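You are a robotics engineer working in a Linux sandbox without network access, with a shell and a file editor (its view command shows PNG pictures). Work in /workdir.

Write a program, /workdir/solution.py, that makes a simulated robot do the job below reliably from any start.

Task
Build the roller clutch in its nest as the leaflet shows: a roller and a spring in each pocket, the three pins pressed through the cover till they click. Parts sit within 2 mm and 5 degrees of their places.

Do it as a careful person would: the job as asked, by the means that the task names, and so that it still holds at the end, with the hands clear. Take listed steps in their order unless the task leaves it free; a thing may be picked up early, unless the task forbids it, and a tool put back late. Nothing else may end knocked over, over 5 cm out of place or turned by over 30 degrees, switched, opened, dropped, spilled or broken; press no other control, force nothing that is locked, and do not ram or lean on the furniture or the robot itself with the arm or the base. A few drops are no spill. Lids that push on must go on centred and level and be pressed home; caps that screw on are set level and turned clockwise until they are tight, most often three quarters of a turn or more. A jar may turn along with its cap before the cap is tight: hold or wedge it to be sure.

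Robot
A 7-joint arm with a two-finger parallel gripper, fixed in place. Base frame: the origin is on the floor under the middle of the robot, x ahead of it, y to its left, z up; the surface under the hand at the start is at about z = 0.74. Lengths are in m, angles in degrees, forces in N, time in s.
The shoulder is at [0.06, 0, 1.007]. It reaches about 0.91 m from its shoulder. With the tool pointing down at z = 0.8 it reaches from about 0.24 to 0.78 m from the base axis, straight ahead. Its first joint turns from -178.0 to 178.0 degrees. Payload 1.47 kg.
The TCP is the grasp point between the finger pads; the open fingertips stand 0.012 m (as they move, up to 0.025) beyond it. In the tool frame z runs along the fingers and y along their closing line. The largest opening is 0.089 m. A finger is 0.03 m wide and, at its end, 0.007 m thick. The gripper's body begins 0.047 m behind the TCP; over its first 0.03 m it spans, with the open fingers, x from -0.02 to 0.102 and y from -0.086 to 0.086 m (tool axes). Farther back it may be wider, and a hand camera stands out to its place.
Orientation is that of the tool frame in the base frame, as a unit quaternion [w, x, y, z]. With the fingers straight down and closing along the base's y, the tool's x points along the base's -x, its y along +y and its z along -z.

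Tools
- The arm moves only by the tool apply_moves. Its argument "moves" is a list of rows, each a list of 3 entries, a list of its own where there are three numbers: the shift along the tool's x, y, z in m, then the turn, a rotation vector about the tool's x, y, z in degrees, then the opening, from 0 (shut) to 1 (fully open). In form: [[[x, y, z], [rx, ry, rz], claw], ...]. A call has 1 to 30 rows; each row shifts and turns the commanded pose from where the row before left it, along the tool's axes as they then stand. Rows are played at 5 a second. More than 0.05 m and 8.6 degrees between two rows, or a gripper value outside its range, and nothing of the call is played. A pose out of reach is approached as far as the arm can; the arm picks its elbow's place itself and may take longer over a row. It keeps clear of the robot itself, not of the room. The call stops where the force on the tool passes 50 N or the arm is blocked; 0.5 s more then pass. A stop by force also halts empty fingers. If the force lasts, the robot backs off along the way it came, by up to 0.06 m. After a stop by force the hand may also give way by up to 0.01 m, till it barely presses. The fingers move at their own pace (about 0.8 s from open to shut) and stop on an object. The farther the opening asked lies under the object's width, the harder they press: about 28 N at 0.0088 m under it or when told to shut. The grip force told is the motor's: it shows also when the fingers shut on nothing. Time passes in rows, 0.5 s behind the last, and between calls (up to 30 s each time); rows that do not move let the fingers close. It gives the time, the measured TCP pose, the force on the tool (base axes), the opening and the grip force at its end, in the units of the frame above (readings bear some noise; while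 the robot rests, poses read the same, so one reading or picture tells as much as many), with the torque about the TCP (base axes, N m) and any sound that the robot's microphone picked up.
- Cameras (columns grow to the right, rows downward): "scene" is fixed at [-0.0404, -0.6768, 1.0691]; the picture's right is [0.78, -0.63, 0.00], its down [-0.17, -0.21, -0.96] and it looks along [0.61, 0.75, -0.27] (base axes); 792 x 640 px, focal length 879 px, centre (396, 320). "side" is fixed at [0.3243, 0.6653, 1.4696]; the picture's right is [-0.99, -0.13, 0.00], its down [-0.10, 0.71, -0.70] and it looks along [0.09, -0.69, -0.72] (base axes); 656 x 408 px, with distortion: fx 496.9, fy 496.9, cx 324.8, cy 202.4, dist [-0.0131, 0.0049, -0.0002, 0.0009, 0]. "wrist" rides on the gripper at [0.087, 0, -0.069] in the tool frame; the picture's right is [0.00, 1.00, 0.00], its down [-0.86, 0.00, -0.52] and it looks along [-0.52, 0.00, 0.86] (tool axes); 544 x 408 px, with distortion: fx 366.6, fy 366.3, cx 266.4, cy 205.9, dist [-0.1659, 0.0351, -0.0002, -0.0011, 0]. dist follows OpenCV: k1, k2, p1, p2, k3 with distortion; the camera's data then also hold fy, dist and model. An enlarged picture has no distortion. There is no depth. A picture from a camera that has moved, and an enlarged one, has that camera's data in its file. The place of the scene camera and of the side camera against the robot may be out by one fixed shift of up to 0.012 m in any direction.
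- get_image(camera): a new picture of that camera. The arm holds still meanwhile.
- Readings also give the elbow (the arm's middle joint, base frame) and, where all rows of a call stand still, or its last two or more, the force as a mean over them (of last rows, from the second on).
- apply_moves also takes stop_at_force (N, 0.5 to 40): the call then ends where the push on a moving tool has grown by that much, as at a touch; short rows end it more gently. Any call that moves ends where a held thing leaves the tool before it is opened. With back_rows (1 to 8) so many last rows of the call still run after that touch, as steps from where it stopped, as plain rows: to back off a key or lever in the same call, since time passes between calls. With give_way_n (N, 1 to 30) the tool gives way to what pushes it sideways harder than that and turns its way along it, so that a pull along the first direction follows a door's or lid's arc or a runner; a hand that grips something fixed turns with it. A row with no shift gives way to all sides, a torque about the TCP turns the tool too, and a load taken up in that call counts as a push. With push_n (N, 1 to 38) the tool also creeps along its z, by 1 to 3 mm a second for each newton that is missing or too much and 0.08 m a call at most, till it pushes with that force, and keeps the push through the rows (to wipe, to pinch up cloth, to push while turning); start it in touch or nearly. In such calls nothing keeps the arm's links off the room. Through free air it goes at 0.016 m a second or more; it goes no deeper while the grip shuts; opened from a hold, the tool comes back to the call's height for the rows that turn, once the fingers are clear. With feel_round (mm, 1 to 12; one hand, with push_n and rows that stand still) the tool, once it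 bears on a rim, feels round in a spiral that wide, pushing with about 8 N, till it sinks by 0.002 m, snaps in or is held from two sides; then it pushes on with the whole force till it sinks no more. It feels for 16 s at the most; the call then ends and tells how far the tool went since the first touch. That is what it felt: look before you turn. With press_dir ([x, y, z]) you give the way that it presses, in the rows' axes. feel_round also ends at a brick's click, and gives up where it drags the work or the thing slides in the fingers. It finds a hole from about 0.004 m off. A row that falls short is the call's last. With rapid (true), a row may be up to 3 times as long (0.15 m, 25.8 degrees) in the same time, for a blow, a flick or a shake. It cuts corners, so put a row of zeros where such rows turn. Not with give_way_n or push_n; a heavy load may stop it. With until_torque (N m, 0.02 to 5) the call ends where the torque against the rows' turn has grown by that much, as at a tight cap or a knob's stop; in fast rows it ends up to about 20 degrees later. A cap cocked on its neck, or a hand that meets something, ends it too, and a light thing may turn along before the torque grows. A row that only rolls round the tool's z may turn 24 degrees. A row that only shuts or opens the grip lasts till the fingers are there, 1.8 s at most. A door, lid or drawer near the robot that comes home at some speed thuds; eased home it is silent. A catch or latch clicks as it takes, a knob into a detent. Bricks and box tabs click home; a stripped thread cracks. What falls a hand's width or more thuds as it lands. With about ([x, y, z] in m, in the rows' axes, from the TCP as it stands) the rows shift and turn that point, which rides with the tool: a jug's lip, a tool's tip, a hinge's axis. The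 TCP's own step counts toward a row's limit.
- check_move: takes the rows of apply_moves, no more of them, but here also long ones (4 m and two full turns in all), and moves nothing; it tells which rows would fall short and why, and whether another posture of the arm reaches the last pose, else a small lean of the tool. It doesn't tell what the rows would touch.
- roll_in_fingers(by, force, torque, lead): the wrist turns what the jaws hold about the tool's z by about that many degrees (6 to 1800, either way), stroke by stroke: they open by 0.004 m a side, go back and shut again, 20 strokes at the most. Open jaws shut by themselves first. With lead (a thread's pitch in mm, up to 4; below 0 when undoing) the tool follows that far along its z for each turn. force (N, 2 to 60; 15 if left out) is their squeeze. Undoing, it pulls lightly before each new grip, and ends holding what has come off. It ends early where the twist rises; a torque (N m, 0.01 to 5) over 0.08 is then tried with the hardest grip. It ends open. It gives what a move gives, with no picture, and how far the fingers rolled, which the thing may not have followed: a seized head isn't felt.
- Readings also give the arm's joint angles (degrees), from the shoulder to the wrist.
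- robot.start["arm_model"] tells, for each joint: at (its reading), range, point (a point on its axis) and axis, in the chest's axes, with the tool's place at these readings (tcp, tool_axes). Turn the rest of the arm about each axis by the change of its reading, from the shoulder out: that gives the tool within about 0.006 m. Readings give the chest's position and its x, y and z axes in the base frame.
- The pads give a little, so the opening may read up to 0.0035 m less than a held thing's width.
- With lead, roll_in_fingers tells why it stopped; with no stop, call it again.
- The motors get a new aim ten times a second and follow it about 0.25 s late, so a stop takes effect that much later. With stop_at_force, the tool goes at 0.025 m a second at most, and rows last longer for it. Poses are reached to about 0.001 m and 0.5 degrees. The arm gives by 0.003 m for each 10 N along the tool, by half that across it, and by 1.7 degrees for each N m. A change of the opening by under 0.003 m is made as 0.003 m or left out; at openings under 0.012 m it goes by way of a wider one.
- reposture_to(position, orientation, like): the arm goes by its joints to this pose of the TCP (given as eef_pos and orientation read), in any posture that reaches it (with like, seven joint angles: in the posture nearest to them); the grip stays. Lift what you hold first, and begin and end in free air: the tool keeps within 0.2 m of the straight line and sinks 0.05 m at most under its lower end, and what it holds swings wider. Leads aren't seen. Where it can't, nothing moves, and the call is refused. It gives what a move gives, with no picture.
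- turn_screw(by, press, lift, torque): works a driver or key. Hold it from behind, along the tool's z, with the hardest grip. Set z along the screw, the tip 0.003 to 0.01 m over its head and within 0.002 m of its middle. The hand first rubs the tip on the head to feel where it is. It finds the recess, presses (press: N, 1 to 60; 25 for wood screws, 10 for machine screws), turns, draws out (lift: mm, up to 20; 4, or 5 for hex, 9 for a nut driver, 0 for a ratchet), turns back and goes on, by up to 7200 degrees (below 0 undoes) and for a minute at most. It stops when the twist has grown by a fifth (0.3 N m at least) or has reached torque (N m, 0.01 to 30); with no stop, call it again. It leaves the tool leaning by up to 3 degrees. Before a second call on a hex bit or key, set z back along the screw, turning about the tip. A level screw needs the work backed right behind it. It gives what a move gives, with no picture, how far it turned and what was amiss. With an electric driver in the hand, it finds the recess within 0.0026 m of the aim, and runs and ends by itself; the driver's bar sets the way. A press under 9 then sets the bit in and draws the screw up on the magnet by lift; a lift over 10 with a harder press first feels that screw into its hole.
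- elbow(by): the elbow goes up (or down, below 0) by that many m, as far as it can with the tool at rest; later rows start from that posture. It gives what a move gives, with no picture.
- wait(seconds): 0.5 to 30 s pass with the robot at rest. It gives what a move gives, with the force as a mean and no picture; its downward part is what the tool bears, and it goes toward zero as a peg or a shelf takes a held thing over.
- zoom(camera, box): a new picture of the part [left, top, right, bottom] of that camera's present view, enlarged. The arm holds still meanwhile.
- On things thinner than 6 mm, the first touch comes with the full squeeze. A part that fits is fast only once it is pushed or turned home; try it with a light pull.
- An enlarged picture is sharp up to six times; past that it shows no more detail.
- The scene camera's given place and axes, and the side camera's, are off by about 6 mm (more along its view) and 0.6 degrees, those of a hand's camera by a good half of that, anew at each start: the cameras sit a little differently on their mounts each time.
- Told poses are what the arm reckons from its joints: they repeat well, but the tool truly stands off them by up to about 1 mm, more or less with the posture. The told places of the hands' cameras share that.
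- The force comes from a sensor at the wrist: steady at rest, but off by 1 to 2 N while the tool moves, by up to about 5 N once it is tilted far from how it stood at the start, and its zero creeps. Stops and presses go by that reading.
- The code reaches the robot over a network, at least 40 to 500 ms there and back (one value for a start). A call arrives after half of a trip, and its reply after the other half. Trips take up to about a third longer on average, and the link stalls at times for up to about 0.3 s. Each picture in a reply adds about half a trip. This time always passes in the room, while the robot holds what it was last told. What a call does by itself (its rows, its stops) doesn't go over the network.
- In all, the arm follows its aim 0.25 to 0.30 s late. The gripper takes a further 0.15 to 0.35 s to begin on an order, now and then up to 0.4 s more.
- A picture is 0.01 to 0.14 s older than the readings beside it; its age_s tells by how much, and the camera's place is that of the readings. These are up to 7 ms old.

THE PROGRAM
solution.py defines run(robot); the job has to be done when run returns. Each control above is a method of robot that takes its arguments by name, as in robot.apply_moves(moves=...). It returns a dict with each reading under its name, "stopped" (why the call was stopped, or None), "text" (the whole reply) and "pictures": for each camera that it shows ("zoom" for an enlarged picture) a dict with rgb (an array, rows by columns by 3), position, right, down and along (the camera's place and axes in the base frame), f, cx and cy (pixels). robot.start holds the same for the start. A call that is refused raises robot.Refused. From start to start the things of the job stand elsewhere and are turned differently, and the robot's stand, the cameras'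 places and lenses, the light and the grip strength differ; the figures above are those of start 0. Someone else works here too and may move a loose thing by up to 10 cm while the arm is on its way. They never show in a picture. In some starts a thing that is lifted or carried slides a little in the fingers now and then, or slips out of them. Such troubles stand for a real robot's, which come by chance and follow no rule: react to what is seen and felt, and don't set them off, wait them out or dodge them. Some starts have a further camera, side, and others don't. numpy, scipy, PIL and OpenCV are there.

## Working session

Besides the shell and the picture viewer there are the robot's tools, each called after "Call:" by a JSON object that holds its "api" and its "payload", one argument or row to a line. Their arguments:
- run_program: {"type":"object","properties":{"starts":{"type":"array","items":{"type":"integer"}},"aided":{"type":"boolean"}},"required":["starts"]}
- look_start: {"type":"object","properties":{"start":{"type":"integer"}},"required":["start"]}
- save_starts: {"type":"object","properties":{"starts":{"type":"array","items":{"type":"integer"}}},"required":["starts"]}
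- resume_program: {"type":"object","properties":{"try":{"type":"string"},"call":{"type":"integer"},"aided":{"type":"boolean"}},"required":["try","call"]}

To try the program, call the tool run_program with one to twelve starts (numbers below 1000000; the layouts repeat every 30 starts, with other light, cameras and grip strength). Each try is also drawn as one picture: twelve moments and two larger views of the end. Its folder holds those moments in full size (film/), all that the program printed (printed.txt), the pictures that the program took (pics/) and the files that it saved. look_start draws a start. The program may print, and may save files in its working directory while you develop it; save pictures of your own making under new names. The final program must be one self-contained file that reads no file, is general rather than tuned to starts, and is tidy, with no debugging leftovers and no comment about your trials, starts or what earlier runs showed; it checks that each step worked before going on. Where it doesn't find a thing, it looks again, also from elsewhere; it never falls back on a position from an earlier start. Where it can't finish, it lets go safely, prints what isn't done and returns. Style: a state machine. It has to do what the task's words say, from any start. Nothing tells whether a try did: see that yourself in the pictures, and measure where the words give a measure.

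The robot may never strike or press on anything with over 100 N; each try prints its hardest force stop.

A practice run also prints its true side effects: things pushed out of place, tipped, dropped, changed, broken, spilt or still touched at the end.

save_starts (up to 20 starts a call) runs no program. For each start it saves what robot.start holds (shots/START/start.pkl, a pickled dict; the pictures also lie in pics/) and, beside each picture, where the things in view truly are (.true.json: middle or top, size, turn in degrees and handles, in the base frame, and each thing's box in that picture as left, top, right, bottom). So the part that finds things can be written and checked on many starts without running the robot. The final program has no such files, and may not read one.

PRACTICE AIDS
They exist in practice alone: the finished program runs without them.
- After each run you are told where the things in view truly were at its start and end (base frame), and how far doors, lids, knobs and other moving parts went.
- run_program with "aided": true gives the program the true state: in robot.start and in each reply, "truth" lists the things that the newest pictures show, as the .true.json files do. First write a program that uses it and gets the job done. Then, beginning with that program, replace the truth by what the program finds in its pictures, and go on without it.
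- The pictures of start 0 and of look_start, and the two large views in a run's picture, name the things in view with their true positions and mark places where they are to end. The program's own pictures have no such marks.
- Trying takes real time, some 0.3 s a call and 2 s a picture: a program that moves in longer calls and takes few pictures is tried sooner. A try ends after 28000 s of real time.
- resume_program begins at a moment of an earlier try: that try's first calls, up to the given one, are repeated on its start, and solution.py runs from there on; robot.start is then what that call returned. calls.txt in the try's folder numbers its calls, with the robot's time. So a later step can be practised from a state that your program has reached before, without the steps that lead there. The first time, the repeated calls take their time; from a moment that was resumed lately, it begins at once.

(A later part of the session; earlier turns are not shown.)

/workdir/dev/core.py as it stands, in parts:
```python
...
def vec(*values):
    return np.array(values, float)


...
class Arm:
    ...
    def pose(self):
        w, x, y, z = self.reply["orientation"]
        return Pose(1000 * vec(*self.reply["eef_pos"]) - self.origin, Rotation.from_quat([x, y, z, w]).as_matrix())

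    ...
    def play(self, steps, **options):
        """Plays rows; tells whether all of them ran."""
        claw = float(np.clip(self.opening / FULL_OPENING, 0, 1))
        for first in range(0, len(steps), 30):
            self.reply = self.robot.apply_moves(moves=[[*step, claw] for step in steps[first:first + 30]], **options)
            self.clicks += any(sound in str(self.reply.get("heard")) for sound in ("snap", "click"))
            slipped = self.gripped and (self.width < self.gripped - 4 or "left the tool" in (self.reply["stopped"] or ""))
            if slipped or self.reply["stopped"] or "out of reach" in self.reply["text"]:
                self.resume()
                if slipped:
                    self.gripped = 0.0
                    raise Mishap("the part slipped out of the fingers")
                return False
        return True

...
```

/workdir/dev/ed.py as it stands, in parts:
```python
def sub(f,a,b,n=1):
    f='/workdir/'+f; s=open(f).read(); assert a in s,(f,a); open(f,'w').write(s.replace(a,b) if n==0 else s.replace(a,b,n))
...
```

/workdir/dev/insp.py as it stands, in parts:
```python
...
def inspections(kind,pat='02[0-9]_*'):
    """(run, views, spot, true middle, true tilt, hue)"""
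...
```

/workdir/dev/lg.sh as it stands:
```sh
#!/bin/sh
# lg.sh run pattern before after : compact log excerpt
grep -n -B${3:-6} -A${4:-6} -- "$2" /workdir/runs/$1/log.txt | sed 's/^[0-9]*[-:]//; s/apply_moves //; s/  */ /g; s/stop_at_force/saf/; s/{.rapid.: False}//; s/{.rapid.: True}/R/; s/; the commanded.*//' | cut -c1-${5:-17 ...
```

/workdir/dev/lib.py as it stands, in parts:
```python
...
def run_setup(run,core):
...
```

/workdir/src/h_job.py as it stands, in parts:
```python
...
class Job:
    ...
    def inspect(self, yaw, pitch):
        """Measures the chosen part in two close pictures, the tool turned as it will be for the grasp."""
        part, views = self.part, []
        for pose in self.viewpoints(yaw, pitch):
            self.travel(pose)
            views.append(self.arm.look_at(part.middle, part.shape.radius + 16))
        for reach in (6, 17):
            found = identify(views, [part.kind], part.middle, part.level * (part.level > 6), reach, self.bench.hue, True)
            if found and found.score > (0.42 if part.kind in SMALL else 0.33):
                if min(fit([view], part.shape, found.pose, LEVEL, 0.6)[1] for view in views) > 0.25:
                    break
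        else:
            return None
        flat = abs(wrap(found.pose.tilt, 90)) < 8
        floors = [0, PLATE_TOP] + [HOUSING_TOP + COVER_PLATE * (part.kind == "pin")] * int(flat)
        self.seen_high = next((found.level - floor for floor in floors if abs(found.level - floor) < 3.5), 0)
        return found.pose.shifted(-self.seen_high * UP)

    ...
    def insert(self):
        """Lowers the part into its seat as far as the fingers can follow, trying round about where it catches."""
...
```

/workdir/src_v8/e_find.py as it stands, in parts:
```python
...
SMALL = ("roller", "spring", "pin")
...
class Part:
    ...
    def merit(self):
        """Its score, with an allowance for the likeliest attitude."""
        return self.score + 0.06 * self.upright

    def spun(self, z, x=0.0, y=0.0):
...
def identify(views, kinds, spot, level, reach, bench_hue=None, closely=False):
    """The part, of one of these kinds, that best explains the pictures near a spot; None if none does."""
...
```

```bash
cd /workdir && sed -n 307,340p runs/031_start222/log.txt | sed 's/apply_moves //; s/  */ /g' | cut -c1-170; grep "  parts" runs/031_start222/log.txt | head -2 | tail -1 | tr '|' '\n'; ls runs/031_start222 | grep o03 | tr '\n' ' '
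```

```text
approach #319 roller7
 #320 t547.6 n11 {'rapid': True} p[ 564.2 -232.7 45.5] e[-1.8 0.4 -1.2] w26.0 F[-0.1, 0.1, -0.1] J[-62, 33, 34, 113, 2, 33, -80] 
 #322 t550.2 n7 {'rapid': True} p[ 598.5 -200.1 61.4] e[-0.5 -0.1 -1. ] w26.0 F[0.3, -0.1, -0.6] J[-56, 33, 33, 110, 2, 34, -74] 
 inspect roller [ 620.4 -181.8 15. ] y-137 t12 s0.52 foot 4.6 moved [-6.4 -9.6 5.5] 
 #324 t555.4 n8 {'rapid': True} p[ 550.2 -214.2 67.9] e[-0.1 0.6 -0.1] w26.0 F[-0.1, 0.0, -0.1] J[-48, 23, 23, 119, -3, 33, -49] 
 #326 t558.1 n7 {'rapid': True} p[ 592.5 -195.4 60.6] e[ 0.2 -0.4 -0. ] w26.0 F[-0.1, -0.1, -0.1] J[-44, 29, 23, 111, -7, 35, -42] 
 inspect roller [ 618.8 -182.6 15. ] y28 t0 s0.57 foot 5.5 moved [-1.7 -0.8 -0. ] 
 grasp fit [ 625.81 -180.05 44.18] tw38 pitch0.0 c0.15 o22
pick #327 roller7
 #328 t561.8 n7 {'rapid': True} p[ 625.7 -180.3 54.1] e[-0.1 -0.2 0. ] w22.0 F[0.0, -0.1, -0.4] J[-32, 37, 18, 96, -14, 48, -28] 
 #329 t563.8 n6 {'stop_at_force': 4} p[ 625.8 -180. 44. ] e[-0. 0. -0.2] w22.0 F[-0.1, -0.1, -0.1] J[-32, 38, 17, 96, -14, 47, -28] 
 #330 t565.7 n3 p[ 625.7 -180. 44.1] e[-0.1 0. -0.1] w12.1 F[-0.1, 0.1, -0.3] J[-32, 38, 17, 96, -14, 47, -28] 
carry #330 roller7
 #331 t571.7 n26 {'rapid': False} p[603.2 238.5 96.2] e[ 1.7 -0.5 1.6] w12.1 F[-0.1, -0.1, -0.4] J[2, 34, 25, 95, -17, 54, 5] 
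 housing [567.54 220.26] yaw89.59 z0.0 s0.59
 held exp[-7.43 0.02 38.59] dfoot[-1.11 -0.31 0.37] dmid[-1.11 -0.31 0.37] rot[-0. 0. -0.] s0.49
insert #333 roller7
 #334 t574.0 n3 {'rapid': False} p[600.7 238.7 85.1] e[ 0.3 -0.3 -0. ] w12.1 F[0.0, -0.1, -0.2] J[2, 34, 25, 96, -17, 52, 5] 
 #335 t577.6 n14 {'stop_at_force': 4} p[600.7 239.1 70.1] e[ 0.3 0.2 -0.1] w12.1 F[-0.1, -0.3, -0.1] J[3, 36, 24, 97, -18, 50, 6] 
 #336 t579.0 n3 p[600.7 239.1 70.1] e[ 0.3 0.2 -0.1] w12.1 F[-0.2, -0.3, 0.0] J[3, 36, 24, 97, -18, 50, 6] 
 #337 t580.9 n3 p[600.6 239.1 70.1] e[ 0.2 0.2 -0.1] w13.3 F[0.0, -0.4, 0.0] J[3, 36, 24, 97, -18, 50, 6] 
 #338 t582.7 n3 p[600.6 239.1 70.1] e[ 0.2 0.2 -0.1] w19.2 F[-0.1, -0.3, 0.1] J[3, 36, 24, 97, -18, 50, 6] 
 #339 t584.0 n2 {'rapid': False} p[600.8 239. 92. ] e[0.4 0.1 0.3] w19.2 F[-0.1, -0.1, -0.1] J[2, 34, 25, 96, -17, 53, 5] 
 reached 31.4 offset [0. 0.] slant 0
check #339 roller7
 #340 t586.0 n6 {'rapid': True} p[515.4 191.1 110. ] e[-0.2 0.3 -0.2] w26.4 F[0.4, -0.1, -0.2] J[-12, 6, 34, 139, -2, 16, -6] 
 housing [568.69 220.09] yaw89.60 z0.2 s0.59
 seat roller2 1 d[-0. -0.3 0. ] y0.0 s0.76 true[-0.5 0.9 -0.5] y43 t0
 seat roller3 1 d[ 0.5 -0.3 0. ] y0.0 s0.75 true[ 0.2 0.6 -0.5] y22 t0
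 seat roller4 1 d[ 0.3 -0.4 0. ] y0.0 s0.76 true[ 1.1 -0.6 -0.5] y-41 t0
 seat roller5 1 d[0.2 0.2 0. ] y0.0 s0.79 true[ 0.7 -0.5 -0.5] y40 t0
 seat roller6 1 d[-0.7 0.2 0. ] y0.0 s0.79 true[-0.9 -0.2 -0.5] y41 t0
 seat roller7 1 d[1.2 0.7 0. ] y0.0 s0.56
approach #347 spring8
  parts cover [662.9  -7.7   8.2] y2 t0 s0.43 
 race [ 440.2 -219.6   17.6] y0 t0 s0.61 
 ring [450.5  49.7   4. ] y0 t0 s0.43 
 spring [737.9 406.9   9.3] y126 t0 s0.59 
 spring [667.1 410.8   9.2] y81 t0 s0.58 
 pin [ 618.  -182.2   13.5] y-0 t0 s0.54 
 roller [703.2 334.   10.7] y0 t0 s0.51 
 roller [607.6 556.1   8.4] y-0 t0 s0.49 
 spring [732.  301.   10.5] y9 t0m s0.48 
 roller [667.2 367.1  10.3] y0 t0 s0.47 
 spring [433.7 271.8   8.6] y65 t0 s0.46 
 spring [449.6 231.9   8.9] y141 t0 s0.43 
 pin [537.1   5.4  12.4] y-0 t0 s0.41 
 spring [595.6 302.2   8.8] y76 t0 s0.39 
 roller [717.3 183.6   9.7] y0 t0 s0.38 
 pin [644.1 106.1  12.2] y-0 t0 s0.37 
 roller [399.5 467.7   9.8] y-0 t0 s0.36 
 roller [723.6 149.1   8.7] y-0 t0 s0.30 
 roller [ 626.8 -172.2    9.5] y0 t0 s0.36
o0304_part0.jpg o0304_part1.jpg o0310_held.jpg o0323_part0.jpg o0323_part1.jpg o0327_part0.jpg o0327_part1.jpg o0333_held.jpg o0351_part0.jpg o0351_part1.jpg o0356_held.jpg o0366_part0.jpg o0366_part1.jpg o0372_held.jpg o0386_part0.jpg o0386_part1.jpg o0391_held.jpg 
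```

```bash
cd /workdir && python3 dev/mont.py pics/a.png 4 390 runs/031_start222/o0323_part0.jpg runs/031_start222/o0327_part0.jpg runs/031_start222/o0327_part1.jpg runs/031_start222/o0333_held.jpg; sed -n '/^def find_on_housing/,$p' src/f_map.py
```

```text
def find_on_housing(views, kind, bench, built):
    """The best match for a part of that kind that has come down on the clutch instead of in its seat."""
    levels = {"pin": (50, 42), "cover": (58, 50, 42), "race": (44, 37, 30)}.get(kind, (44, 37))

    def astray(part):
        seated = any(other.kind == kind and apart(part.middle, other.middle) < 10
                     and part.level < other.corners[:, 2].max() - 1.5 for other in built)
        return not seated and part.level > min(levels) - 5 and part.middle[2] > {"cover": 55, "race": 45}.get(kind, 0)

    if kind in SMALL:
        spots = [bench.housing.p + 36 * toward(angle) for angle in range(0, 360, 30)]
    else:
        spots = [bench.housing.p + (x, y, 0) for x in (-22, 0, 22) for y in (-22, 0, 22)]
    found = [identify(views, [kind], spot, level, 11, bench.hue) for spot, level in product(spots, levels)]
    return max((part for part in found if part and astray(part)), key=lambda part: part.score, default=Part(kind, Pose()))


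def find_on_its_side(views, bench, kind, where):
    """The best match for a ring or race that has rolled away and shows no circle from above."""
    shape, trials, spots = SHAPES[kind], [], []
    for spot in small_spots(views, where & (bench.heights <= PLATE_TOP)):
        spots += [spot] * all(apart(spot, other) > 18 for other in spots)
    for spot, angle in product(spots, range(0, 360, 20)):
        close = seeing(views, spot + shape.radius * UP, 2)
        trials.append(slide(close, shape, resting(kind, turn(z=angle) @ turn(y=90), spot, 0), 27, 3))
    spots = []
    for pose, _ in sorted(trials, key=lambda trial: -trial[1]):
        spots += [pose(shape.middle)] * all(apart(pose(shape.middle), other) > 15 for other in spots)
    found = [identify(seeing(views, spot, 3), [kind], spot, 0, 4.5, bench.hue) for spot in spots[:6] if where[cell_of(spot)]]
    return max(filter(None, found), key=lambda part: part.score, default=Part(kind, Pose()))


def find_large_parts(views, bench, kinds, doubted):
    """The parts of these kinds that lie about, away from the places in `doubted`."""
    found = []
    for kind in kinds:
        where = grown(shrunk(bench.bare | bench.wood, 8), SHAPES[kind].radius + 22) & bench.zone & (bench.leaflet == 0)
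        for place, gap in [(bench.housing.p, 55)] + [(p, 15) for p in doubted] + [(part.middle, 30) for part in found]:
            where &= from_point(place) > gap
        part = find_large(views, kind, where, bench.hue)
        found += [part] * int(part.score > 0.31)
        if part.score < 0.42 and kind != "cover":
            lying = find_on_its_side(views, bench, kind, where)
            found += [Part(kind, lying.pose, 0.31)] * int(lying.score > max(part.score, 0.31))
    return found


def small_part_at(views, bench, spot):
    """The roller, spring or pin near a spot; things close to a fixture are believed less, as its edges mislead."""
    close = seeing(views, spot + 12 * UP, 3, margin=3)
    if not close:
        return None
    around = np.array([colour_at(close, spot + (x, y, 12), bench.hue) for x, y in product((-10, -5, 0, 5, 10), repeat=2)])
    kinds = ["roller"] + ["spring"] * int(around[:, 0].max() > 0.35) + ["pin"] * int(around[:, 1].min() < -0.5)
    ground = bench.heights[cell_of(spot + circle(11, 0)[:, :3])]
    found = [identify(close, kinds, spot, level, 12, bench.hue) for level in (0, PLATE_TOP) if level in ground]
    found = [part for part in found if part and part.score > 0.2]
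    for part in found:
        body = part.pose(np.array(list(product((-4, 0, 4), (-4, 0, 4), (1, 6, 12, 18)))))
        part.score *= min(np.mean([view.lookup(view.hidden, view.project(body)) == 0 for view in close]) + 0.1, 1)
        under, cramped = (bench.heights[cell_of(part.middle + circle(radius, 0)[:, :3])].max() for radius in (0, 13))
        part.score -= 0.15 * (under > PLATE_TOP)
        if part.kind != "spring":
            part.score += 0.08 - (cramped > 0) * (0.08 + 0.1 * (not part.upright) + 0.1 * (under > 0))
    return max(found, key=lambda part: part.score, default=None)


def find_small_parts(views, bench, larger):
    """All rollers, springs and pins that lie about; a second round finds those that stand close to another."""
    where = bench.zone & grown(bench.heights <= PLATE_TOP, 6)
    for part in larger + [Part("housing", bench.housing)]:
        where &= from_point(part.middle) > part.shape.radius - 2
        for view in views:
            view.hide(part.pose(part.shape.hull * (1.03, 1.03, 1)))
    distinct = []
    for _ in range(2):
        found = [small_part_at(views, bench, spot) for spot in small_spots(views, where)]
        near = np.zeros(CELLS, bool)
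        for part in sorted(filter(None, found), key=lambda part: -part.score):
            if all(apart(part.middle, other.middle) > 10.5 for other in distinct):
                distinct.append(part)
                if part.score > 0.3:
                    near |= from_point(part.middle) < 34
                    for view in views:
                        view.hide(part.middle + 1.25 * (part.corners - part.middle))
        where &= near
    return distinct
```

View /workdir/pics/a.png

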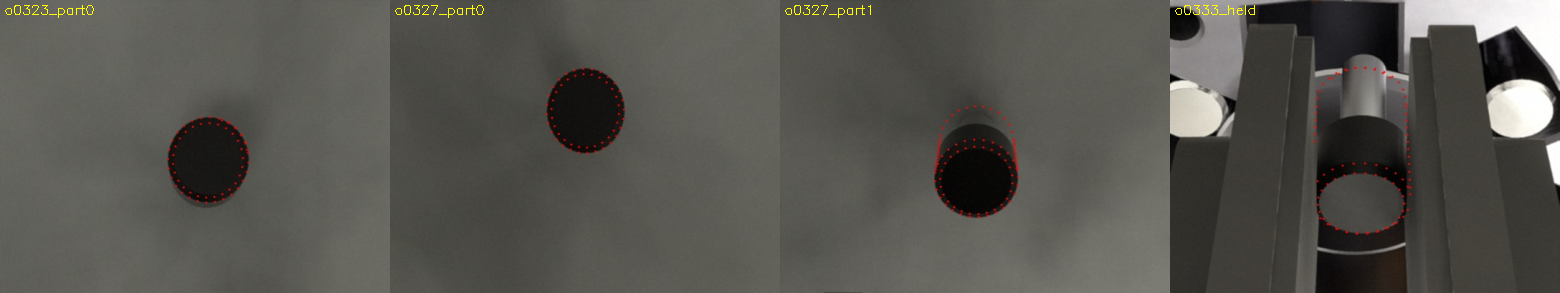

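```bash
cd /workdir && sh dev/lg.sh 031_start200 "the cover does not go" 75 2 150 | awk 'NR<28 || NR>70'; grep -n "held.*true" runs/031_start200/log.txt | sed -n 17,26p | cut -c1-170; grep -n "inspect cover" runs/031_start200/log.txt
```

```text
 #456 t659.1 n3 p[569. 69.4 79.2] e[ 0.3 -0.1 2.5] w54.9 F[0.0, 0.2, 2.0] J[16, 19, -9, 117, 3, 42, 47] 
 #457 t660.2 n3 p[568.9 69.4 79.2] e[0.4 0. 3.8] w54.9 F[-1.3, -0.8, 6.6] J[16, 19, -9, 118, 3, 42, 47] 
 #458 t661.4 n3 p[568.9 69.4 79.1] e[0.6 0.3 5. ] w54.9 F[-2.3, -1.1, 8.4] J[16, 19, -9, 118, 3, 42, 47] 
 #459 t662.4 n2  p[567.8 69.6 90.1] e[-0.5 0.5 -0.4] w54.9 F[-0.6, 0.6, -3.0] J[16, 18, -9, 117, 3, 43, 47] 
 #460 t663.6 n3  p[568.4 68.4 90.5] e[-0.3 0.3 0. ] w54.9 F[-0.4, 1.3, -3.0] J[16, 18, -9, 117, 3, 44, 46] 
 #461 t666.8 n16 {'saf': 4} p[568.6 68.6 79.1] e[-0. 0.4 6. ] w54.9 F[-0.5, 0.6, -1.3] J[16, 19, -8, 117, 4, 42, 46] stopped in row 13: the force on t
 #462 t668.0 n3 p[568.6 68.6 79.1] e[-0.1 0.1 1.3] w54.9 F[-1.1, 0.2, 0.9] J[16, 19, -8, 117, 4, 42, 46] 
 #463 t669.1 n3 p[568.9 68.7 79. ] e[0.1 0.2 2.5] w54.9 F[-1.9, 0.0, 2.9] J[16, 19, -8, 117, 4, 42, 46] 
 #464 t670.3 n3 p[568.9 68.7 78.9] e[0.3 0.4 3.7] w54.9 F[-2.3, 1.3, 7.0] J[16, 19, -8, 117, 4, 42, 46] 
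 #465 t671.5 n3 p[568.9 68.7 78.9] e[0.5 0.3 5. ] w54.9 F[-3.0, 1.1, 8.6] J[16, 19, -8, 117, 4, 42, 46] 
 #466 t672.5 n2  p[568. 68.2 90.2] e[-0.4 -0.2 -0.3] w54.9 F[-0.5, 1.2, -2.6] J[16, 18, -9, 117, 3, 44, 46] 
 #467 t673.7 n3  p[568.3 69.1 90.7] e[0.4 0.1 0.2] w54.9 F[-0.4, 0.7, -2.9] J[16, 18, -9, 117, 3, 44, 46] 
 #468 t676.9 n16 {'saf': 4} p[568.2 68.9 78.9] e[ 0.3 -0.1 5.8] w54.9 F[-0.5, 0.7, -1.5] J[16, 19, -8, 118, 3, 42, 46] stopped in row 13: the force on
 #469 t678.0 n3 p[568.3 68.9 78.9] e[0.1 0. 1.3] w54.9 F[0.1, 0.8, -0.1] J[16, 19, -8, 118, 3, 42, 46] 
 #470 t679.2 n3 p[568.5 68.9 78.9] e[0.3 0. 2.6] w54.9 F[0.6, 1.3, 0.1] J[16, 19, -8, 118, 3, 42, 46] 
 #471 t680.4 n3 p[568.6 68.9 78.8] e[0.5 0. 3.8] w54.9 F[0.3, 0.9, 5.6] J[16, 19, -8, 118, 3, 42, 46] 
 #472 t681.6 n3 p[568.6 68.9 78.7] e[0.8 0.1 5. ] w54.9 F[-0.7, 0.9, 7.7] J[16, 19, -8, 118, 3, 42, 46] 
 #473 t682.7 n2  p[567.2 68.4 90.1] e[-0.6 -0.4 -0.4] w54.9 F[-0.9, 0.7, -2.8] J[16, 18, -9, 117, 3, 44, 46] 
 #474 t683.9 n3  p[569.4 68.7 91.2] e[-0.1 -0.3 0.8] w54.9 F[-1.6, -0.1, -0.7] J[16, 18, -8, 117, 4, 44, 46] 
 #475 t687.0 n16 {'saf': 4} p[568.9 69. 79.1] e[-0.5 -0. 6.1] w54.9 F[-0.8, 0.3, -1.9] J[15, 19, -8, 117, 4, 42, 46] stopped in row 13: the force on t
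 #476 t688.2 n3 p[569. 68.8 79. ] e[-0. -0.2 1.2] w54.9 F[-4.6, 1.1, 1.8] J[15, 20, -8, 117, 4, 42, 46] 
 #477 t689.4 n3 p[569. 68.9 79. ] e[ 0.4 -0.2 2.5] w54.9 F[-3.6, -0.4, 2.2] J[15, 20, -8, 117, 4, 42, 46] 
 #478 t690.6 n3 p[569. 68.8 78.9] e[ 1. -0.2 3.7] w54.9 F[-2.3, 0.5, 3.3] J[15, 20, -8, 117, 4, 42, 46] 
 #479 t691.8 n3 p[569. 68.8 78.8] e[ 1.5 -0.1 4.9] w54.9 F[-4.1, -0.7, 8.3] J[16, 19, -8, 117, 4, 42, 46] 
 #480 t693.0 n3 p[569. 68.8 78.8] e[1.9 0. 6.2] w54.9 F[-4.0, 0.3, 10.0] J[16, 19, -8, 117, 4, 42, 46] 
 #481 t693.9 n2  p[568.1 68.8 90.6] e[1. 0. 0.1] w54.9 F[-0.7, 0.9, -3.1] J[16, 18, -8, 117, 4, 44, 46] 
 #482 t695.1 n3  p[568.7 70.5 90.4] e[ 0. -0.2 -0.1] w54.9 F[-1.1, 0.6, -2.2] J[16, 18, -8, 117, 3, 43, 46] 
 #526 t750.6 n3 p[569. 69.3 78.1] e[ 1.5 -0.3 4.8] w54.9 F[-2.9, -0.7, 6.9] J[16, 19, -8, 118, 3, 42, 47] 
 #527 t751.8 n3 p[569. 69.3 78.1] e[ 1.7 -0.1 6.1] w54.9 F[-3.4, -0.7, 8.6] J[16, 19, -8, 117, 3, 42, 47] 
 #528 t753.0 n3 p[569. 69.3 78.1] e[2. 0.1 7.4] w54.9 F[-3.5, 0.2, 11.1] J[16, 19, -8, 117, 3, 42, 47] 
 #529 t754.1 n2  p[567.5 69. 90.4] e[ 0.5 -0.1 -0.1] w54.9 F[-0.6, 0.6, -2.7] J[16, 18, -8, 117, 3, 44, 47] 
 reached 48.1 offset [-0. -1.6] slant 0
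!! insert Mishap('the cover does not go into its place')
recover #529 cover14
 #530 t755.3 n3  p[567.5 69.4 121.2] e[0.3 0.3 0.7] w54.9 F[-0.3, 0.8, -2.5] J[16, 15, -9, 116, 2, 48, 47] 
480:  held exp[-7.85 -0.02 38.98] dfoot[ 0.34 -0.12 -0.06] dmid[ 0.34 -0.13 -0.06] rot[ 0.   -0.   -1.92] s0.69 true[-0.3 -0.4 -0.4] t1
515:  held exp[-0.53  0.02 30.  ] dfoot[ 0.75 -0.39 -0.33] dmid[ 0.75 -0.39 -0.33] rot[ 0.   -0.    0.02] s0.51 true[0.3 0.3 0.7] t0
607:  held exp[-0.53  0.02 30.  ] dfoot[ 3.02 -1.17  1.37] dmid[ 3.02 -1.17  1.37] rot[ 0.  -0.   0.3] s0.29 true[-0.6 -0.5  4.6] t0
701:  held exp[ 0.23  0.03 30.01] dfoot[ 0.64 -0.44 -0.43] dmid[ 0.64 -0.44 -0.43] rot[-0.   -0.    0.04] s0.54 true[-1.1 -0.1  0.8] t0
921:  held exp[-1.92 -0.04 40.21] dfoot[ 0.12 -0.49 -0.2 ] dmid[ 0.12 -0.53 -0.2 ] rot[-0.    0.    0.42] s0.67 true[-0.4 -0.5 -0.3] t0
940:  held exp[-5.27  0.02 43.41] dfoot[ 0.1  -0.47  0.35] dmid[ 0.1  -0.47  0.35] rot[0.   0.   0.04] s0.67 true[-1.  -0.4  1.1] t0
507:  inspect cover [ 594.  -106.1    7.4] y100 t0 s0.70 foot -1.1 moved [-0.3  0.5 -0.8] true[ 594. -105.    8.] y-178.0 t0
651:  inspect cover [ 552.  -108.3    7.4] y96 t0 s0.68 foot -1.1 moved [-0.1  0.9  0.3] true[ 552. -108.    8.] y178.0 t0
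693:  inspect cover [ 553.8 -109.5    7.3] y100 t0 s0.74 foot -1.2 moved [-0.6  0.6 -0.2] true[ 554. -109.    8.] y-178.0 t0
```

```bash
cd /workdir && grep -n "spring12" runs/031_start210/log.txt | head -30 | tr '\n' ' '; grep -A3 "^approach.*spring12" runs/031_start210/log.txt | grep -c .; awk '/^approach .* spring12/,/^insert .* spring12/' runs/031_start210/log.txt | grep "inspect\|grasp\|held\|wider" | cut -c1-170; sh dev/lg.sh 031_start210 "not where it was" 9 1 170
```

```text
432:approach #423 spring12 437:pick #427 spring12 441:set_down #430 spring12 450:approach #438 spring12 458:pick #446 spring12 462:set_down #449 spring12 471:approach #457 spring12 482:pick #469 spring12 486:set_down #472 spring12 495:approach #480 spring12 503:pick #488 spring12 507:set_down #491 spring12 516:approach #499 spring12 521:pick #503 spring12 525:set_down #506 spring12 534:approach #514 spring12 539:pick #518 spring12 543:carry #521 spring12 547:insert #524 spring12 555:check #530 spring12 558:  seat spring12 1 d[-0.1  0.   0. ] y0.0 s0.73 true[ 0.2 -0.2 -0.5] y-0 t0 592:  seat spring12 1 d[-0.3 -0.   0. ] y-0.2 s0.72 true[-0.4 -0.1 -0.5] y-0 t0 29
  inspect spring [661.3 -19.1   5. ] y-80 t90 s0.73 foot -0.6 moved [0.6 0.8 1.2] true[661. -20.   5.] y-173.0 t90
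  grasp shift [671.25 -17.79  27.61] tw9 pitch0 c3.71 o20
  held exp[-0.14  0.   21.98] dfoot[-0.13 -0.37  0.12] dmid[-0.13 -0.11  0.12] rot[ 0.    0.   -1.55] s0.61 true[-0.5  0.7 -0.8] t90
  inspect spring [696.5 -60.7   5.1] y-92 t91 s0.68 foot -0.3 moved [ 0.4 -0.4 -0.6] true[696. -61.   5.] y-41.0 t90
  inspect spring [696.3 -60.5   4.8] y-158 t91 s0.83 foot -0.6 moved [-0.2  0.2 -0.6] true[696. -61.   5.] y-41.0 t90
  grasp shift [690.51 -56.51  27.52] tw-30 pitch0 c3.74 o29
  held exp[ 6.93  9.5  22.1 ] dfoot[-0.68  0.04  0.89] dmid[-0.76  0.04  0.89] rot[-0.   -0.   -0.47] s0.67 true[ 0.3 -0.3 -0.9] t90
  inspect spring [ 623.  -181.1    3.9] y-153 t98 s0.79 foot -3.2 moved [-0.9 -0.9 -1.5] true[ 624. -181.    5.] y-105.0 t90
  inspect spring [ 624.2 -180.3    5.3] y-166 t90 s0.77 foot -0.0 moved [ 1.2  0.8 -1.8] true[ 624. -181.    5.] y-105.0 t90
  inspect spring [ 623.3 -181.3    2.8] y-141 t99 s0.78 foot -4.2 moved [-0.9 -1.  -2.6] true[ 624. -181.    5.] y-105.0 t90
  grasp shift [ 623.29 -181.35   26.36] tw-0 pitch0 c4.15 o30
  held exp[-7.33  6.03 21.72] dfoot[ 2.98 -1.03 -0.11] dmid[ 2.99 -1.02 -0.11] rot[0.   0.   0.04] s0.01 true[ 0.3  0.7 -2.8] t90
  inspect spring [ 576.6 -179.9    4.9] y84 t88 s0.72 foot -0.7 moved [ 0.8  0.  -2.2] true[ 576. -180.    5.] y68.0 t90
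  inspect spring [ 576.3 -179.9    4.5] y-160 t90 s0.84 foot -0.8 moved [-0.3  0.1 -1.1] true[ 576. -180.    5.] y68.0 t90
  grasp shift [ 576.33 -179.87   27.42] tw1 pitch0 c3.58 o29
  held exp[-0.97  9.46 22.34] dfoot[-0.33 -0.32  0.48] dmid[-1.09 -0.36  0.48] rot[ 0.    0.   -4.56] s0.65 true[-0.3  0.9 -0.6] t90
  inspect spring [ 576.2 -228.8    4.4] y82 t89 s0.80 foot -1.0 moved [-0.2 -0.6 -1. ] true[ 576. -228.    5.] y21.0 t90
  grasp erect [ 585.28 -208.59   26.36] tw-92 pitch63.0 c2.33 o19
  held exp[-3.98 -0.01 37.84] dfoot[ 0.33 -0.2   0.21] dmid[ 0.33 -0.14  0.21] rot[-0.   0.  -0.9] s0.55 true[-0.1  0.9 -0.7] t1
  inspect spring [ 528.8 -156.8   10.2] y163 t0 s0.56 foot 0.7 moved [ 0.2 -0.4  0.7] true[ 528. -157.    9.] y162.0 t0
  grasp fit [ 535.95 -159.06   38.6 ] tw1 pitch0.0 c0.01 o19
  held exp[-7.46  0.01 38.92] dfoot[-0.49 -0.03  0.75] dmid[-0.49 -0.03  0.75] rot[-0.   -0.   -2.23] s0.60 true[-0.7 -0.  -0.8] t1
check #159 roller3
 #160 t278.3 n5 R p[516.2 49.7 110.3] e[-0.3 0. 0.1] w25.6 F[-0.5, -0.2, 0.1] J[17, 1, -9, 141, -28, 24, 63] 
 housing [568.05 19.94] yaw90.20 z-0.3 s0.68
 seat roller3 1 d[-0.7 -0.2 -0. ] y0.0 s0.70 true[-0.3 -0.1 -0.5] y59 t0
approach #162 roller4
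 #163 t282.0 n7 R p[345.6 -73.2 73.2] e[ 0.1 -0.7 -0.5] w25.6 F[0.1, 0.3, 0.2] J[10, -18, -27, 163, -15, 34, 6] 
 #165 t284.8 n7 R p[389.3 -80.4 59.7] e[-0.1 -0.1 0.4] w25.6 F[0.0, 0.3, 0.2] J[14, -6, -29, 155, -6, 30, 1] 
 inspect roller [413.4 -84.3 9.5] y0 t0 s0.20 foot 0.0 moved [0.7 0.1 0.2] 
 wider roller [413.4 -84.3 9.5] y0 t0 s0.20 foot 0.0 moved [0.7 0.1 0.2] 
!! approach Mishap('the roller is not where it was seen')
recover #166 roller4
```

```bash
cd /workdir && python3 - <<'E'
import sys; sys.path.insert(0,'dev')
from ed import *
sub('src/e_find.py','''        """Its score, with an allowance for the likeliest attitude."""
        return self.score + 0.06 * self.upright
''','''        """Its score, with an allowance for the likeliest attitude, less a fine for reaching into the bench."""
        return self.score + 0.06 * self.upright + 0.03 * min(self.level + 1.5, 0)
''')
sub('src/h_job.py','''        for reach in (6, 17):
            found = identify(views, [part.kind], part.middle, part.level * (part.level > 6), reach, self.bench.hue, True)
            if found and found.score > (0.42 if part.kind in SMALL else 0.33):
''','''        lookalikes = ["roller", "pin"] if part.kind == "roller" else [part.kind]
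        for reach in (6, 17):
            found = identify(views, lookalikes, part.middle, part.level * (part.level > 6), reach, self.bench.hue, True)
            if found and found.kind == part.kind and found.score > (0.42 if part.kind in SMALL else 0.33):
''')
E
./build.sh "mishaps=8" && cd dev && cat > t9.py <<'E'
from insp import *
import time
pat=sys.argv[1]; n_=0; T=[]; G=[]
if pat=='case':
    Tx,H,view=run_setup('031_start222',core); hue=np.median(np.float32([view(20+k).hue[::8,::8] for k in range(14,50,3)]).reshape(-1,2),axis=0)
    for ns,spot in (((321,323),vec(626.8,-172.2,9.5)),((325,327),vec(620.4,-181.8,9.5))):
        V=[view(n) for n in ns]
        for reach in (6,17):
            for k in ('roller','pin'):
                p=identify(V,[k],spot,0,reach,hue,True); print(reach,k,p and (p.middle,round(p.score,2),round(p.merit,2),round(p.pose.tilt)))
    sys.exit()
for run,n,views,spot,true,tilt,hue,yaw in inspections('roller',pat):
    lv=0 if true[2]<14 else 12 if true[2]<30 else 37
    p=identify(views,['roller'],spot,lv,6,hue,True); t=time.time(); q=identify(views,['pin'],spot,lv,6,hue,True); T.append(time.time()-t); n_+=1
    if p and q: G.append(p.merit-q.merit)
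    if not p or q and q.merit>p.merit-0.2: print(run,n,tilt,p and round(p.merit,2),q and (round(q.merit,2),round(q.level,1),round(q.pose.tilt)),flush=True)
print(n_,len(G),'time',np.mean(T),np.max(T),'gap',np.sort(G)[:8])
E
python3 t9.py case; (timeout 500 python3 t9.py '031_*' > /tmp/a.txt 2>&1 &  timeout 500 python3 t9.py '02[78]_*' > /tmp/b.txt 2>&1; wait); cat /tmp/a.txt /tmp/b.txt
```

```text
6 roller (array([ 620.43, -181.81,   14.81]), np.float64(0.53), np.float64(0.53), 12)
6 pin (array([ 618.74, -182.56,   12.63]), np.float64(0.78), np.float64(0.84), 0)
17 roller (array([ 618.32, -182.94,   13.22]), np.float64(0.46), np.float64(0.52), 0)
17 pin (array([ 618.74, -182.57,   12.64]), np.float64(0.78), np.float64(0.84), 0)
6 roller (array([ 618.74, -182.64,   14.97]), np.float64(0.57), np.float64(0.63), 0)
6 pin (array([ 618.72, -182.64,   12.27]), np.float64(0.74), np.float64(0.8), 0)
17 roller (array([ 615.37, -183.6 ,   14.23]), np.float64(0.41), np.float64(0.41), 21)
17 pin (array([ 618.73, -182.63,   12.28]), np.float64(0.74), np.float64(0.8), 0)
031_start201 293 180.0 0.75 (np.float64(0.56), np.float64(-2.4), 0)
031_start202 117 0.0 0.69 (np.float64(0.49), np.float64(-3.8), 0)
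031_start202 181 0.0 0.7 (np.float64(0.54), np.float64(-2.8), 0)
031_start209 257 0.0 0.59 (np.float64(0.4), np.float64(-2.7), 0)
031_start222 192 0.0 0.7 (np.float64(0.52), np.float64(-3.3), 0)
88 59 time 0.6183485036546533 1.7636094093322754 gap [0.16 0.18 0.19 0.19 0.2  0.21 0.21 0.23]
027_start64 130 0.0 0.64 (np.float64(0.47), np.float64(-2.8), 0)
027_start67 338 0.0 0.66 (np.float64(0.46), np.float64(-4.6), 0)
027_start67 372 180.0 0.58 (np.float64(0.4), np.float64(-1.9), 14)
027_start67 391 0.0 0.57 (np.float64(0.42), np.float64(-2.8), 0)
027_start81 268 0.0 0.61 (np.float64(0.42), np.float64(-4.2), 0)
027_start88 131 0.0 0.62 (np.float64(0.45), np.float64(-2.7), 0)
027_start88 252 0.0 0.66 (np.float64(0.46), np.float64(-1.6), 0)
027_start88 341 0.0 0.67 (np.float64(0.5), np.float64(-2.1), 0)
028_start104 195 0.0 0.64 (np.float64(0.47), np.float64(-2.5), 0)
028_start109 158 0.0 0.67 (np.float64(0.47), np.float64(-3.1), 0)
028_start109 215 0.0 0.68 (np.float64(0.51), np.float64(-3.3), 0)
028_start110 179 0.0 0.69 (np.float64(0.49), np.float64(-3.1), 0)
028_start116 237 0.0 0.55 (np.float64(0.41), np.float64(-2.2), 0)
028_start116 264 0.0 0.63 (np.float64(0.44), np.float64(-3.3), 0)
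028_start116 298 0.0 0.62 (np.float64(0.46), np.float64(-3.5), 0)
028_start96 412 0.0 0.61 (np.float64(0.45), np.float64(-2.1), 0)
028_start96 431 0.0 0.63 (np.float64(0.43), np.float64(-2.7), 0)
178 108 time 0.6127815233187729 1.831676721572876 gap [0.14 0.15 0.16 0.17 0.17 0.17 0.17 0.17]
```

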